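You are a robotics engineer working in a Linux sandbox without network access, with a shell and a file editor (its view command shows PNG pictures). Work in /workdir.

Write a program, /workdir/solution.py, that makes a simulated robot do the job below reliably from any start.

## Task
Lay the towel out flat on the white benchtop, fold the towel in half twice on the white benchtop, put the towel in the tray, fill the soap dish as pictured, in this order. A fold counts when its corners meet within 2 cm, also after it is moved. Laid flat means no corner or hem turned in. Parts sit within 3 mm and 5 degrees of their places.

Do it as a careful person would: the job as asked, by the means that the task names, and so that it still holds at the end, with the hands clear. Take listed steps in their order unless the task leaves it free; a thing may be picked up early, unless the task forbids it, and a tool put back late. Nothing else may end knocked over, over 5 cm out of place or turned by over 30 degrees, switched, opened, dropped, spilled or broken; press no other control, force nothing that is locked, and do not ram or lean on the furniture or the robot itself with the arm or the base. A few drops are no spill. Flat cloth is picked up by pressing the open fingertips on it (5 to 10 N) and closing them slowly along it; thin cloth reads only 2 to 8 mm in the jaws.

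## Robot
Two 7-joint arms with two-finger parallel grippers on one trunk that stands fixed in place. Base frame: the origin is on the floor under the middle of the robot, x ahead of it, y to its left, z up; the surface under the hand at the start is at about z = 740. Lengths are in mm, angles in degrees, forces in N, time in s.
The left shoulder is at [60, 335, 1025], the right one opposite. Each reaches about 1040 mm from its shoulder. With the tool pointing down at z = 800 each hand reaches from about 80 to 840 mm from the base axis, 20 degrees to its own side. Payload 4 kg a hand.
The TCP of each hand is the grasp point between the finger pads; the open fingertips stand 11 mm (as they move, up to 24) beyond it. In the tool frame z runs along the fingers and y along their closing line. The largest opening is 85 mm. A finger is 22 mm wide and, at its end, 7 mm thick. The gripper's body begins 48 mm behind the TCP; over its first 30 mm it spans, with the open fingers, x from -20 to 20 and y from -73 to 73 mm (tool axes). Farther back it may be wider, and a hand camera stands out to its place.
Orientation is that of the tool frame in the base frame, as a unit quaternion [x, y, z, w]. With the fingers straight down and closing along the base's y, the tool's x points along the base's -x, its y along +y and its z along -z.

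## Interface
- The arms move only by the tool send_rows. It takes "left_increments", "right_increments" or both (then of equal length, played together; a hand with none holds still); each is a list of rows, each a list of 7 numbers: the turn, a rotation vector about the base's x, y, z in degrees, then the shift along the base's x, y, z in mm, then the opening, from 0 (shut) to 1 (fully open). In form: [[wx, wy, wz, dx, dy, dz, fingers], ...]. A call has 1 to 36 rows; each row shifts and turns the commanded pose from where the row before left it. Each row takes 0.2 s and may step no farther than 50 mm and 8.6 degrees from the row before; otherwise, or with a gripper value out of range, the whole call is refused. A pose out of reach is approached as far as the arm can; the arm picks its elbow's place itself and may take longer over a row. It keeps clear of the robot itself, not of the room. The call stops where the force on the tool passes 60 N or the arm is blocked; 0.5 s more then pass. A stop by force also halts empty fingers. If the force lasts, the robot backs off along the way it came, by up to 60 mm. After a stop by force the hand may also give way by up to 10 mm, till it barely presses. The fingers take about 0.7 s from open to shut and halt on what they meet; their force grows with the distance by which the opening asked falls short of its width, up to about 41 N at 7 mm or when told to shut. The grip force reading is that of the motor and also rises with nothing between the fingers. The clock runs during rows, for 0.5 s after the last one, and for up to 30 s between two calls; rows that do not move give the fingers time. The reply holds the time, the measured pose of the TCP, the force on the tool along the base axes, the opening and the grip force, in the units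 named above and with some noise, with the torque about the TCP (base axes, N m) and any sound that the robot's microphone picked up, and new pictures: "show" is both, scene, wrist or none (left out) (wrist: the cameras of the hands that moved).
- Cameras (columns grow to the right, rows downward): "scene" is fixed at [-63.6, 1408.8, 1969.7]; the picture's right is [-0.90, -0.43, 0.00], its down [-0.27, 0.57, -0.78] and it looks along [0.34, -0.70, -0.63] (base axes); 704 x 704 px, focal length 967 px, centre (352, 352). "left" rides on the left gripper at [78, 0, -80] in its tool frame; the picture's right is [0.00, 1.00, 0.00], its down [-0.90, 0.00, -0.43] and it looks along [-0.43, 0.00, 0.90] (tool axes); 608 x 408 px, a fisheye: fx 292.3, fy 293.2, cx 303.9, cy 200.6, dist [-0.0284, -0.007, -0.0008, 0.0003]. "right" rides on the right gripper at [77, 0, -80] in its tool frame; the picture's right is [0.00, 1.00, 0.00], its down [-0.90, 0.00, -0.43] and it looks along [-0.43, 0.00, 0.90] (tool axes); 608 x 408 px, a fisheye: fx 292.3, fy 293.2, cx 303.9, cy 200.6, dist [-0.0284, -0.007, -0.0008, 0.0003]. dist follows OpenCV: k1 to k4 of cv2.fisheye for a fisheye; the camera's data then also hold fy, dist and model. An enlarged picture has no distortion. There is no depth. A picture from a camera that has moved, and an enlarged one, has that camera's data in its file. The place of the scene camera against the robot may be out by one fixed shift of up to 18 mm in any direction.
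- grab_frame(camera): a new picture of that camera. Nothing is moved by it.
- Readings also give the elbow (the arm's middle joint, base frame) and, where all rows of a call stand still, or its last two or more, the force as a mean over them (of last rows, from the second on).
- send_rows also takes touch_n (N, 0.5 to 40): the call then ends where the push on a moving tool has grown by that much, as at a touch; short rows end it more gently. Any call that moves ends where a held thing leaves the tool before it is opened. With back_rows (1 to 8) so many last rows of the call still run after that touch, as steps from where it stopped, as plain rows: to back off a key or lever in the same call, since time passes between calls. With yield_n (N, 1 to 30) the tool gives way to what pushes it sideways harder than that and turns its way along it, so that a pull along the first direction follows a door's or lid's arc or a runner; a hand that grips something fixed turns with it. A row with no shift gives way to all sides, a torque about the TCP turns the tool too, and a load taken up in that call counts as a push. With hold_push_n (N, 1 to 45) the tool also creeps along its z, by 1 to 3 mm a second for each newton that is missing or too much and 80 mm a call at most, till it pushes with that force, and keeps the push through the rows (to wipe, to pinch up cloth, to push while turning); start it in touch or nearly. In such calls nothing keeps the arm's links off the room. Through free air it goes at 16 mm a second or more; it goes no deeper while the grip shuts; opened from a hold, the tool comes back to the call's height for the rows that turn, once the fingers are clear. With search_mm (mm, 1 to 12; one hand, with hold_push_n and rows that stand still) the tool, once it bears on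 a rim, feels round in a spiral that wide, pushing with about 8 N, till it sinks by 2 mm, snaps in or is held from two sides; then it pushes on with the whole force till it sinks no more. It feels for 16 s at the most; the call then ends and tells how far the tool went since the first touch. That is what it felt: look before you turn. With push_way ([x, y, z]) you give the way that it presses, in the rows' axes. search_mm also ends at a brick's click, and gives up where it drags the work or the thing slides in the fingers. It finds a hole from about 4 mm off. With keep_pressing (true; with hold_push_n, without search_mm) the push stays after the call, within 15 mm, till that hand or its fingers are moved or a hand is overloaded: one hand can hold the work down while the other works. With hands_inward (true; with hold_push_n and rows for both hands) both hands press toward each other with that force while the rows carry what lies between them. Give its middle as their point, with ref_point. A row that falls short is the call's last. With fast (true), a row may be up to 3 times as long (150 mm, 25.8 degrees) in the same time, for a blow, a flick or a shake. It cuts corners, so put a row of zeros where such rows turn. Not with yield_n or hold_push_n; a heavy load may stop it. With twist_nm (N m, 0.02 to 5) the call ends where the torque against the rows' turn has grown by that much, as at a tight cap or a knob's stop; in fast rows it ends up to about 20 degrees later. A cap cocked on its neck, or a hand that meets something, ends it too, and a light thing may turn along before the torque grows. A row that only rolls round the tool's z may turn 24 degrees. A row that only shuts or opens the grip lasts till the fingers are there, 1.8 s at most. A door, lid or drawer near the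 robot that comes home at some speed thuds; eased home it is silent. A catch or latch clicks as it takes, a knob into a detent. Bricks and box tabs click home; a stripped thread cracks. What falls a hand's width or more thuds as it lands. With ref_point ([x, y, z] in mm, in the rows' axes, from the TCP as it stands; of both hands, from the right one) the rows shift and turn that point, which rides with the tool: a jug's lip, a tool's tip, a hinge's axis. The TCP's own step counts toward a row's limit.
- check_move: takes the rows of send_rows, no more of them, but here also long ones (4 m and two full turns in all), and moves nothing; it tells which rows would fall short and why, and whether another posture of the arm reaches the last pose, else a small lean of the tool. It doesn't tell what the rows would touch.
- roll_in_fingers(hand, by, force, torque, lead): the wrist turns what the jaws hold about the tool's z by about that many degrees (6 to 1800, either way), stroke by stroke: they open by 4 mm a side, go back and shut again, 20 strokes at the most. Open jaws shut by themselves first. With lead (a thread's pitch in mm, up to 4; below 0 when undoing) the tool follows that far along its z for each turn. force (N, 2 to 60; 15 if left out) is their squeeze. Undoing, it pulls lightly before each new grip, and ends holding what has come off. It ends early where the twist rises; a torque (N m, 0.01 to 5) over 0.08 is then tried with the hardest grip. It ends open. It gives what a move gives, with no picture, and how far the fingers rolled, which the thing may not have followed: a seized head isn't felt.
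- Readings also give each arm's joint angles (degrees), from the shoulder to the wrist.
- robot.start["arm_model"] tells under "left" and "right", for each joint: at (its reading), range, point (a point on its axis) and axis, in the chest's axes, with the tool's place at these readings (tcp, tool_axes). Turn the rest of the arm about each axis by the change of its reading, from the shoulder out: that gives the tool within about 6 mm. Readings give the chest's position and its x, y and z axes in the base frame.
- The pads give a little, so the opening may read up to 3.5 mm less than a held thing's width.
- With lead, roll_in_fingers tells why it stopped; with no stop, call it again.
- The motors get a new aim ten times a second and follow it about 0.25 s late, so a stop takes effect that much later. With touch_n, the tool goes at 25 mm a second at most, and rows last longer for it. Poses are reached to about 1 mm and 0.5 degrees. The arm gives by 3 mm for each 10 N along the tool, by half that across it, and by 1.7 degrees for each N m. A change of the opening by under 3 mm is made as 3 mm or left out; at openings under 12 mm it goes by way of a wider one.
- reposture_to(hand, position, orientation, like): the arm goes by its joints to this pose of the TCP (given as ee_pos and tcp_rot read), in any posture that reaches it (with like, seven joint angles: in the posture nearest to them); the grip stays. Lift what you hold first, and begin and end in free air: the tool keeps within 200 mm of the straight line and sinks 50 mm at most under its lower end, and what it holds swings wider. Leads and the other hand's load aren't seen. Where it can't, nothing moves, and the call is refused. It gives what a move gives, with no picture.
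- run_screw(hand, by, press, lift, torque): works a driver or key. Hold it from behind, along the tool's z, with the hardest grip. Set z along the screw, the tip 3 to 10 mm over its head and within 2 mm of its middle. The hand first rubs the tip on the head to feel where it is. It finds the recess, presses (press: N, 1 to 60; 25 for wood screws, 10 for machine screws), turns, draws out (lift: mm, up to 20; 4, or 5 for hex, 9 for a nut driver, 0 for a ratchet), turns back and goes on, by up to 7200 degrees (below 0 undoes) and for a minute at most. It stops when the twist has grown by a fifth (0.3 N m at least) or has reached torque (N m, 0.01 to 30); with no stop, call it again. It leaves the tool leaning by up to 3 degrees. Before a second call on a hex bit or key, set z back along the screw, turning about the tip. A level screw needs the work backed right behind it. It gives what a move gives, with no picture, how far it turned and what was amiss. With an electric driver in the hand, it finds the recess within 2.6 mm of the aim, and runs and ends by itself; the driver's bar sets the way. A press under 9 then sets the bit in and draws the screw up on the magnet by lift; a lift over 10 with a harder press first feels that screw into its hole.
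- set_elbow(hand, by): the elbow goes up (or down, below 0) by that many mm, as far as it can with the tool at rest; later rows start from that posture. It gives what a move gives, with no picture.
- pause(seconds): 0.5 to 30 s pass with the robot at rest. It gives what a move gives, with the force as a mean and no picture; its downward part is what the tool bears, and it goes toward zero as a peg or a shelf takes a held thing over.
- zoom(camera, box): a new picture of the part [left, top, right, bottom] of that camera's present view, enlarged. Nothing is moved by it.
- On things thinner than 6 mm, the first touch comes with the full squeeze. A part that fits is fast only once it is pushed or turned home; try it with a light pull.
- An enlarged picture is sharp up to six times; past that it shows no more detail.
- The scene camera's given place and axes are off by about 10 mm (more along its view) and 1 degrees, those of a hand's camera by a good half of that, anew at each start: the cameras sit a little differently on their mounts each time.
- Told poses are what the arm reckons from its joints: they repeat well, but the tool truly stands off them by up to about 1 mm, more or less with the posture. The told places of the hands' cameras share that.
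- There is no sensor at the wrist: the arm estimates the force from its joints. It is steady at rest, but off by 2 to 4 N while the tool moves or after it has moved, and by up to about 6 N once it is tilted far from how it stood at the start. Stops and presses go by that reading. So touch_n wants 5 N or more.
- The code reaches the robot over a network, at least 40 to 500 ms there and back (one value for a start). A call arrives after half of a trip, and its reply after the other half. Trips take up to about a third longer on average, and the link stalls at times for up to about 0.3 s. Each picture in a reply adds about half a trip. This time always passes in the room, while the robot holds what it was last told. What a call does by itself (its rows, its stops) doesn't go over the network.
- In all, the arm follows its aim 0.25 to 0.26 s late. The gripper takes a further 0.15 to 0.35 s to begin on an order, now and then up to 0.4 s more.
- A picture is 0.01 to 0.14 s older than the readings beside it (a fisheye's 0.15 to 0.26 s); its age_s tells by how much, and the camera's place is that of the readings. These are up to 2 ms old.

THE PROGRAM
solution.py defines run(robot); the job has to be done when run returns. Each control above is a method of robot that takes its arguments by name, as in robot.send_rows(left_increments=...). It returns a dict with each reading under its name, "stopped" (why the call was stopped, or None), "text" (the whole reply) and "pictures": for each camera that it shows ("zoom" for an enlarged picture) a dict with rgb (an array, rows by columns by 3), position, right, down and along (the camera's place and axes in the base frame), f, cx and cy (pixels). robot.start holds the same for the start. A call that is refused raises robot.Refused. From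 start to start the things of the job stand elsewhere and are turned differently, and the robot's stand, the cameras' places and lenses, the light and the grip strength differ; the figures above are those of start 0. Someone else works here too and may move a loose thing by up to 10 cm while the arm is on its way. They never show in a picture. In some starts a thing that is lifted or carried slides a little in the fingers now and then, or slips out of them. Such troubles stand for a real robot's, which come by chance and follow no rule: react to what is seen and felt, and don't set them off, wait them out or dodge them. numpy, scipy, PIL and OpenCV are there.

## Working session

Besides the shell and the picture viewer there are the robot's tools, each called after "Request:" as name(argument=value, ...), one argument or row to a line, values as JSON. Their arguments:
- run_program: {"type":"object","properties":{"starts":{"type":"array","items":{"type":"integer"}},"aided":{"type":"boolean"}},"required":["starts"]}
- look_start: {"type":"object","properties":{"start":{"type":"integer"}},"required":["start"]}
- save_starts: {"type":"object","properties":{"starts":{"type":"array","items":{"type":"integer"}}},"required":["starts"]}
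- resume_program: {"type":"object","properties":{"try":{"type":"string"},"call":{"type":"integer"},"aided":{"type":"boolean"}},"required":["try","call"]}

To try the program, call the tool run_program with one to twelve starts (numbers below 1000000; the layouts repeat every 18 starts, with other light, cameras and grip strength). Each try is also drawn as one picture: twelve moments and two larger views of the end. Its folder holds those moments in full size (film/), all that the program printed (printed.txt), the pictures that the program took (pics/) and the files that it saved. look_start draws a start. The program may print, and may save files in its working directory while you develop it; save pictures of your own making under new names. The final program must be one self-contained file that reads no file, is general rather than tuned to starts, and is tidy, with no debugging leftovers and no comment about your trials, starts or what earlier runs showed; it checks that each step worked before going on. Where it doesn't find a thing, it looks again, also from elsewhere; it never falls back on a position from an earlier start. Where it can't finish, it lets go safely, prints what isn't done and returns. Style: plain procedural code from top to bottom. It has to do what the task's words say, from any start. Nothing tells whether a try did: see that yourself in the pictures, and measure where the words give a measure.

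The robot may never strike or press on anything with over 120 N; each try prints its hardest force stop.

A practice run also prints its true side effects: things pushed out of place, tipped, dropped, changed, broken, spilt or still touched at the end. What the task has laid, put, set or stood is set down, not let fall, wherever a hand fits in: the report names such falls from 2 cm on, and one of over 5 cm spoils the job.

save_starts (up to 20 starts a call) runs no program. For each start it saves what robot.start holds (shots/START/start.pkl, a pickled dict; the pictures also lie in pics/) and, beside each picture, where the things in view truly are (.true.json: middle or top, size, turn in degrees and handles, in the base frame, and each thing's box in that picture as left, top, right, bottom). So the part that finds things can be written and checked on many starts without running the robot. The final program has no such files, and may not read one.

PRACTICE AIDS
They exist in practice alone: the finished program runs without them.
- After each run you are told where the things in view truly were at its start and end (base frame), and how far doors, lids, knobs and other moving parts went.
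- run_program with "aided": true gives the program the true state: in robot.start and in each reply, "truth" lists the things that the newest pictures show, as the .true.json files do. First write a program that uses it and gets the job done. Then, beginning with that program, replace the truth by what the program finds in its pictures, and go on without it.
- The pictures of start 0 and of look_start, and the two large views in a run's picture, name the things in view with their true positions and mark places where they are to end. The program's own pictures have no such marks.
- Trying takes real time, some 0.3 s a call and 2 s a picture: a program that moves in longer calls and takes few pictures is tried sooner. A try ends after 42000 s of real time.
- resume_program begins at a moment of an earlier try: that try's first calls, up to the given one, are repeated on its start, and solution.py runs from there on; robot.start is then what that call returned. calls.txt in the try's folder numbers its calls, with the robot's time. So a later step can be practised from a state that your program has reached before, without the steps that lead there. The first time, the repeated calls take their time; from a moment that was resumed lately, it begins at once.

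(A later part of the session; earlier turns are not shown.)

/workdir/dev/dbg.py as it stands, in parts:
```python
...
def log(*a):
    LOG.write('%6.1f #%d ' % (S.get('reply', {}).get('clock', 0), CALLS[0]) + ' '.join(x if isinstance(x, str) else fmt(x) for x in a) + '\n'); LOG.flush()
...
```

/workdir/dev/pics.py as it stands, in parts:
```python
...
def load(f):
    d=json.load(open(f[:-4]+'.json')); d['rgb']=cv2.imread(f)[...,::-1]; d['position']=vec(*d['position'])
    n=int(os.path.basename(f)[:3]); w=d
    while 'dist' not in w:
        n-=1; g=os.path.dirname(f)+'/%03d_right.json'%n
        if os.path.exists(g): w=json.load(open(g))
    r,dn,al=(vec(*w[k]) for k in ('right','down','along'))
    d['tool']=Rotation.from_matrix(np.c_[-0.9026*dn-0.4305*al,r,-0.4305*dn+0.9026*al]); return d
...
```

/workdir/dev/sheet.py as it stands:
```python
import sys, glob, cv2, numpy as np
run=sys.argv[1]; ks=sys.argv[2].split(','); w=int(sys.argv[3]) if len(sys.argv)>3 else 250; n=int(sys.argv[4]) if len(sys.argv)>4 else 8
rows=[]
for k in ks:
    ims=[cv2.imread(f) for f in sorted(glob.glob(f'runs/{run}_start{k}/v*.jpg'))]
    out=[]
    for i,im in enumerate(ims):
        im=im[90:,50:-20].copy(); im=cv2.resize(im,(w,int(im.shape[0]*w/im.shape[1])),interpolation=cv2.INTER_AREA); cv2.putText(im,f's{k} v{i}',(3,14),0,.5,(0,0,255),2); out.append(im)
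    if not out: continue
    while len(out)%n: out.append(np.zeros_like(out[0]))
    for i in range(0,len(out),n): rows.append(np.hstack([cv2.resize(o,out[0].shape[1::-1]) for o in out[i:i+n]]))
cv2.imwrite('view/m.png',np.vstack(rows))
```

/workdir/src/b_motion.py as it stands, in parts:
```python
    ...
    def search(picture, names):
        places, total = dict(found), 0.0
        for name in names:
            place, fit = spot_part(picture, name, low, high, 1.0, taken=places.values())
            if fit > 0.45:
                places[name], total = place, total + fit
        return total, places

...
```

View /workdir/view/m.png

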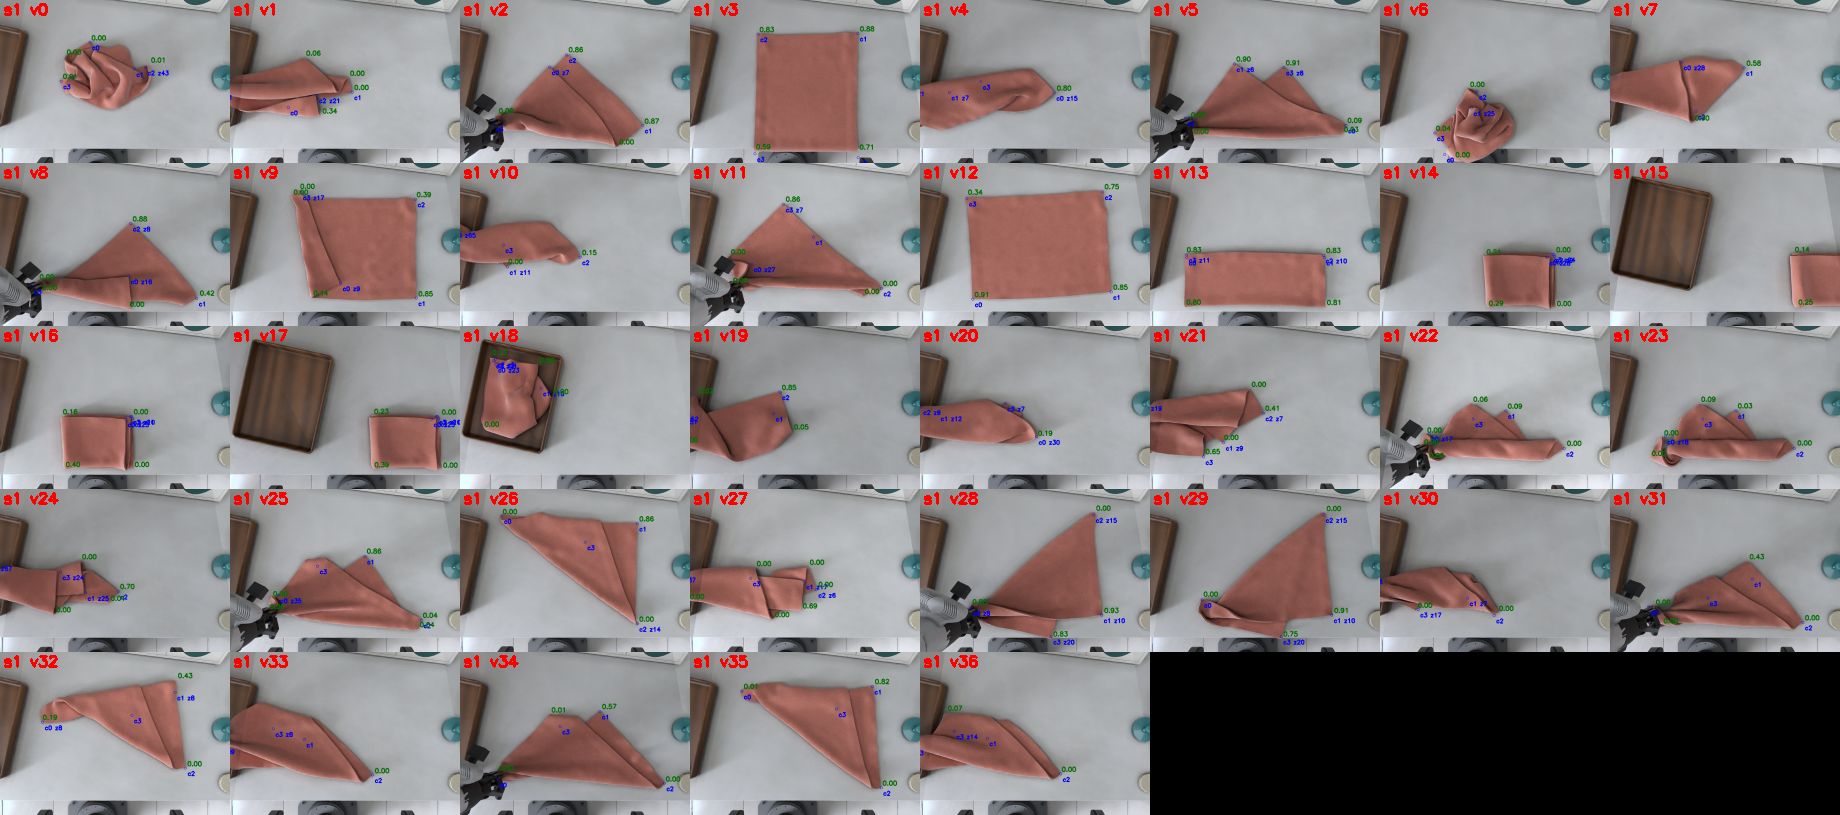

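```bash
cd /workdir; python dev/sheet.py 027 11,12,15 205 9
```

```text
(no output)
```

View /workdir/view/m.png

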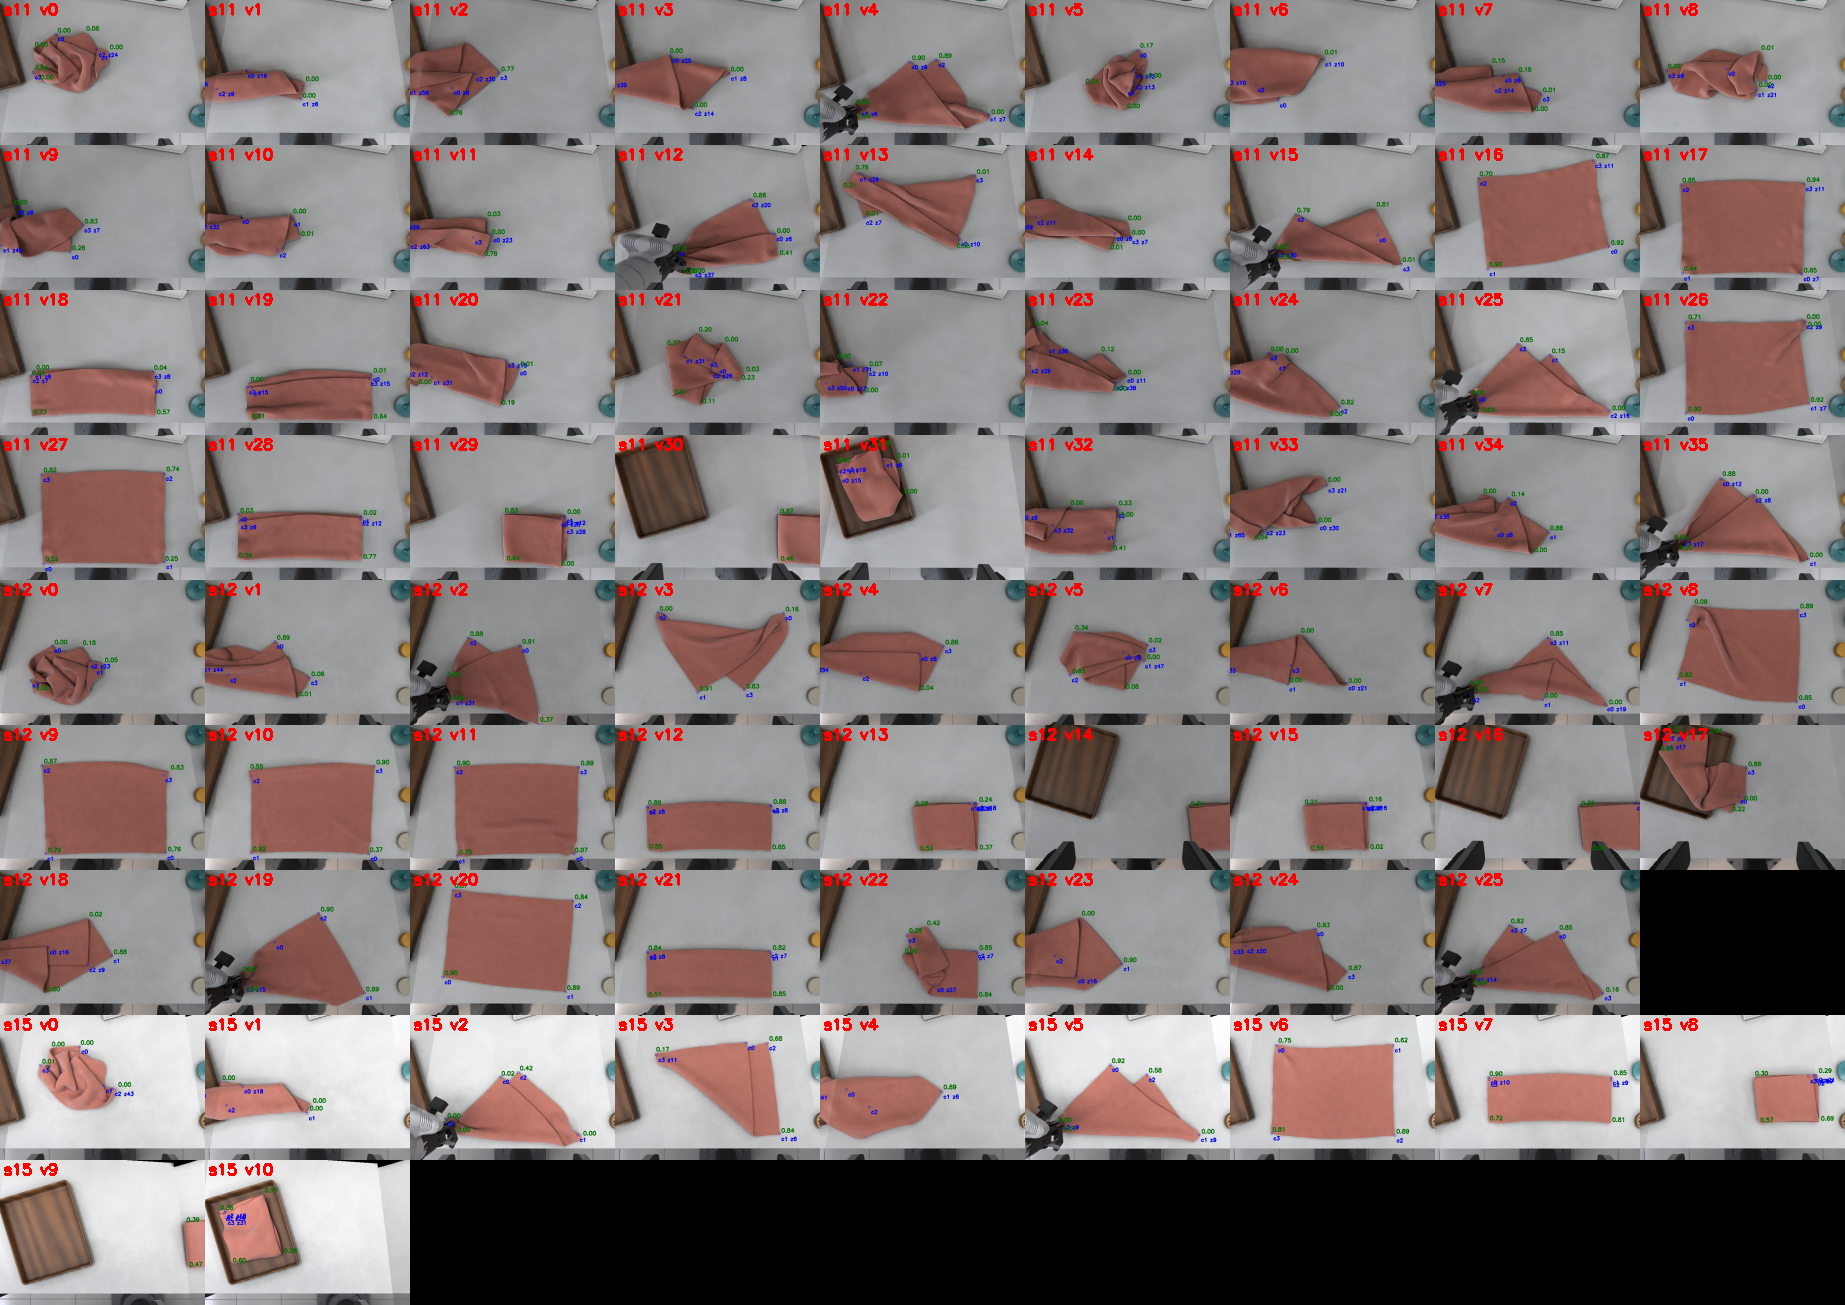

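```bash
cd /workdir; for k in 1 11 12 15 7; do echo s$k; grep -E "lay_by_two|VIEW|!!" runs/027_start$k/log.txt | sed -E 's/ F\([^)]*\)//g; s/VIEW ([0-9]+) size.*\)\) ([0-9.]+) .*/v\1 \2/' | awk '{ $1="";$2=""; printf "%s |", $0} END {print ""}' | sed -E 's/lay_by_two \(([0-9.]+),\(([-0-9.]+),0.00\),([0-9.]+),([0-9]+)\) -> ([0-9.]+) L\([^)]*\) w([0-9.]+) R\([^)]*\) w([0-9.]+)/\n  lay \2 max\3 => \5 w \6 \7/g' | cut -c1-200; done
```

```text
s1
  v0 0.29 |  v1 0.34 |  
  lay -1.00 max452 => 444 w 6.4 4.4 |  v2 0.51 |  
  lay 1.00 max355 => 214 w 4.0 3.2 |  v3 0.88 |  v4 0.41 |  
  lay -1.00 max452 => 450 w 4.0 4.0 |  v5 0.52 |  !! carry Mishap('the right hand does not hold the towel') L(331,8.5,316) w8.0 R(331,-332,316) w0.0 (29.6,17.2,-27.8,81.7,8.0,83.0,-50.8) (-5.7,-5.2,-4
  lay -1.00 max452 => 451 w 3.6 5.2 |  v8 0.48 |  
  lay 1.00 max355 => 295 w 3.2 3.2 |  v9 0.80 |  v10 0.32 |  
  lay -1.00 max452 => 403 w 7.6 4.8 |  v11 0.51 |  
  lay 1.00 max355 => 349 w 3.2 3.2 |  v12 0.99 |  v13 0.50 |  v14 0.26 |  v15 0.26 |  v16 0.26 |  v17 0.26 |  v18 0.28 |  v19 0.40 |  v20 0.30 |  v21 0.40 |  
  lay -1.00 max452 => 418 w 2.8 6.8 |  v22 0.33 |  v23 0.32 |  v24 0.30 |  
  lay -1.00 max452 => 426 w 7.2 3.6 |  v25 0.49 |  
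  lay 1.00 max355 => 300 w 6.4 8.0 |  v26 0.55 |  v27 0.36 |  
  lay -1.00 max452 => 373 w 2.8 2.4 |  v28 0.60 |  v29 0.61 |  v30 0.29 |  
  lay -1.00 max452 => 423 w 3.2 4.8 |  v31 0.42 |  
  lay 1.00 max355 => 297 w 3.2 3.6 |  v32 0.45 |  v33 0.51 |  
  lay -1.00 max452 => 451 w 4.0 4.8 |  v34 0.54 |  
  lay 1.00 max355 => 327 w 4.0 7.6 |  v35 0.55 |  v36 0.44 |  !! carry Mishap('the right hand does not hold the towel') L(498,62.1,9.0) w4.8 R(497,-387,6.6) w0.0 (30.7,45.9,-1.40,92.5,2.10,41.1,-15.2)
s11
  !! move_part Mishap('the dish is not in the fingers') L(330,580,340) w85.2 R(638,-295,45.6) w65.2 (-55.2,8.2,-14.5,89.7,2.30,82.2,40.6) (9.9,50.1,12.7,76.0,-12.2,54.9,-54.5) |  v0 0.28 |  v1 0.26 | 
  lay -1.00 max452 => 450 w 4.0 4.4 |  v4 0.49 |  !! carry Mishap('the left hand does not hold the towel') L(492,73.2,437) w0.0 R(494,-157,438) w5.2 (16.7,29.2,-28.0,41.7,11.0,108,-21.4) (3.6,25.4,-31
  lay -1.00 max452 => 294 w 9.2 4.0 |  v12 0.43 |  
  lay 1.00 max355 => 323 w 8.8 3.6 |  v13 0.49 |  v14 0.33 |  
  lay -1.00 max452 => 390 w 4.4 3.6 |  v15 0.44 |  
  lay 1.00 max355 => 313 w 2.8 4.0 |  v16 0.96 |  
  lay -1.00 max355 => 316 w 2.8 2.4 |  v17 0.99 |  v18 0.50 |  
  lay -1.00 max355 => 328 w 4.8 4.8 |  v19 0.50 |  v20 0.40 |  !! pinch Mishap('the right hand does not hold the towel') L(495,342,41.6) w4.8 R(503,-11.2,5.3) w0.0 (-11.8,36.8,-14.4,107,13.7,37.9,19.2
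  lay -1.00 max452 => 434 w 6.4 6.4 |  v25 0.54 |  
  lay 1.00 max355 => 326 w 4.4 5.2 |  v26 0.94 |  
  lay -1.00 max355 => 324 w 3.6 2.8 |  v27 0.99 |  v28 0.51 |  v29 0.28 |  v30 0.28 |  v31 0.28 |  v32 0.39 |  v33 0.36 |  v34 0.39 |  
  lay -1.00 max452 => 451 w 4.0 8.4 |  v35 0.51 |  
  lay 1.00 max355 => 331 w 4.0 4.4 |
s12
  !! pick_part Mishap('the grid is not in the fingers') L(330,580,340) w85.0 R(417,-299,4.6) w53.9 (-55.8,8.5,-15.3,89.3,2.40,82.6,40.5) (6.3,35.5,2.00,123,-2.90,21.3,-1.90) |  v0 0.27 |  v1 0.39 |  
  lay -1.00 max452 => 449 w 3.5 3.1 |  v2 0.46 |  
  lay 1.00 max355 => 356 w 5.2 2.8 |  v3 0.56 |  v4 0.46 |  !! carry Mishap('the left hand did not get there: stopped in row 4 (right hand): the held thing left the tool; the commanded pose is now the
  lay -1.00 max452 => 451 w 8.0 2.4 |  v7 0.37 |  
  lay 1.00 max355 => 293 w 4.9 7.3 |  v8 0.86 |  
  lay -1.00 max355 => 325 w 5.6 6.6 |  v9 0.96 |  
  lay -1.00 max355 => 303 w 3.1 3.1 |  v10 0.92 |  
  lay -1.00 max355 => 297 w 5.6 3.8 |  v11 0.98 |  v12 0.51 |  v13 0.26 |  v14 0.26 |  v15 0.26 |  v16 0.26 |  v17 0.35 |  v18 0.47 |  
  lay -1.00 max452 => 449 w 3.1 7.3 |  v19 0.61 |  
  lay 1.00 max355 => 306 w 3.1 6.3 |  v20 0.99 |  v21 0.51 |  !! carry_crease Mishap('the left hand did not get there: out of reach') L(370,-158,147) w6.3 R(469,-168,141) w3.8 (86.5,40.4,23.2,83.7,15.
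  lay -1.00 max452 => 452 w 3.8 3.5 |  v25 0.50 |  
  lay 1.00 max355 => 288 w 3.8 3.5 |
s15
  v0 0.29 |  v1 0.28 |  
  lay -1.00 max452 => 407 w 4.4 6.4 |  v2 0.50 |  
  lay 1.00 max355 => 256 w 3.6 4.0 |  v3 0.60 |  v4 0.52 |  
  lay -1.00 max452 => 451 w 6.0 5.2 |  v5 0.55 |  
  lay 1.00 max355 => 315 w 4.0 5.2 |  v6 0.97 |  v7 0.50 |  v8 0.26 |  v9 0.26 |  v10 0.24 |  !! insert_part Mishap('the loofah is not in the fingers') L(331,580,340) w85.2 R(454,-295,83.4) w50.8 (3.0
s7
  v0 0.28 |  v1 0.41 |  
  lay -1.00 max452 => 425 w 5.1 4.3 |  v2 0.51 |  
  lay 1.00 max355 => 350 w 4.1 2.4 |  v3 0.99 |  v4 0.50 |  !! pinch Mishap('the left hand did not get there: out of reach') L(447,258,95.1) w42.1 R(551,119,90.2) w42.1 (43.4,21.0,33.1,145,17.1,-13.7,
```

```bash
cd /workdir; cp -r src dev/src_035; for r in 031 032 035; do grep -h VIEW runs/${r}_start7/log.txt | cut -c1-170; done; python - <<'P'
import re,glob,numpy as np
E={1:425,11:325,12:325,15:325,7:375}
for k in E:
    for l in open(f'runs/027_start{k}/log.txt'):
        m=re.search(r'VIEW (\d+) size \((\S+),(\S+)\) gap (\S+) true (\(\(.*?\)\)) (\S+)',l)
        if m and float(m.group(6))>.9:
            C=np.array(eval(m.group(5))); print(k,m.group(1),m.group(6),sorted((C[:,0]-E[k]).astype(int).tolist()))
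P
python - <<'P'
import json,glob
for k in range(18):
    T={}
    for f in ('scene','left','right'): T.update({t['name']:t for t in json.load(open(f'/workdir/shots/{k}/pics/000_{f}.true.json'))['things']})
    e=T['white benchtop']['top'][0]-375
    print(k,e,[(n,t.get('centre') or t.get('top'),t.get('size'),t.get('yaw')) for n,t in T.items() if 'leaf' in n or 'card' in n or 'pict' in n])
P
```

```text
 215.5 #2 VIEW 0 size (304,398) gap 0.94 true ((697,207,743),(721,-179,744),(439,-206,743),(406,191,744)) 0.99 (((406,192),0.88),((439,-205),0.91),((701,207),0.57),((722,
 243.2 #15 VIEW 1 size (161,405) gap 0.91 true ((695,212,743),(722,-181,743),(723,-184,751),(708,193,750)) 0.51 (((560,208),0.63),((728,-187),0.67),((580,-197),0.70))
 215.5 #2 VIEW 0 size (304,398) gap 0.94 true ((697,207,743),(721,-179,744),(439,-206,743),(406,191,744)) 0.99 (((406,192),0.88),((439,-205),0.91),((701,207),0.57),((722,
 244.3 #15 VIEW 1 size (158,407) gap 0.92 true ((696,211,743),(724,-179,744),(722,-189,751),(705,199,750)) 0.51 (((557,208),0.71),((727,-190),0.78),((581,-199),0.72),((70
 265.6 #23 VIEW 2 size (153,405) gap 0.95 true ((562,218,743),(573,-174,744),(571,-184,751),(571,206,750)) 0.50 (((419,219),0.51),((572,-186),0.82),((428,-188),0.73),((57
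 302.8 #37 VIEW 3 size (154,211) gap 0.94 true ((495,-56.0,764),(576,-177,743),(573,-187,751),(575,-184,765)) 0.26 (((576,-192),0.84),((566,18.0),0.77),((415,5.7),0.70))
 267.9 #2 VIEW 0 size (153,405) gap 0.95 true ((562,218,743),(573,-174,744),(571,-184,751),(571,206,750)) 0.50 (((419,219),0.55),((572,-185),0.80),((428,-188),0.70),((570
 307.1 #16 VIEW 1 size (155,207) gap 0.94 true ((574,-156,772),(575,-173,743),(573,-183,751),(577,-169,764)) 0.26 (((564,23.2),0.68),((414,8.2),0.65))
 393.1 #58 VIEW 2 size (154,197) gap 0.94 true ((588,-166,761),(581,-182,744),(575,-187,749),(585,-177,756)) 0.25 (((435,-197),0.31),((577,6.6),0.67),((427,-4.0),0.50))
1 12 0.99 [34, 55, 324, 343]
11 16 0.96 [26, 99, 320, 377]
11 17 0.99 [10, 12, 299, 302]
11 26 0.94 [28, 61, 323, 325]
11 27 0.99 [10, 17, 299, 303]
12 9 0.96 [13, 16, 268, 299]
12 10 0.92 [13, 16, 265, 298]
12 11 0.98 [5, 13, 294, 294]
12 20 0.99 [36, 83, 331, 365]
15 6 0.97 [40, 47, 332, 332]
7 3 0.99 [31, 64, 322, 346]
0 375.0 []
1 425.0 []
2 325.0 [('soap leaflet', [928.0, -286.0, 873.0], [420.0, 193.0, 265.0], -92.0)]
3 375.0 []
4 275.0 [('soap leaflet', [764.0, -229.0, 873.0], [420.0, 193.0, 265.0], -107.0)]
5 225.0 [('soap leaflet', [785.0, -239.0, 873.0], [420.0, 193.0, 265.0], -83.0)]
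6 375.0 []
7 375.0 []
8 375.0 []
9 375.0 []
10 325.0 []
11 325.0 []
12 325.0 []
13 325.0 []
14 275.0 [('soap leaflet', [776.0, -176.0, 873.0], [420.0, 193.0, 265.0], -104.0)]
15 325.0 []
16 225.0 [('soap leaflet', [762.0, -140.0, 873.0], [420.0, 193.0, 265.0], -75.0)]
17 325.0 []
```

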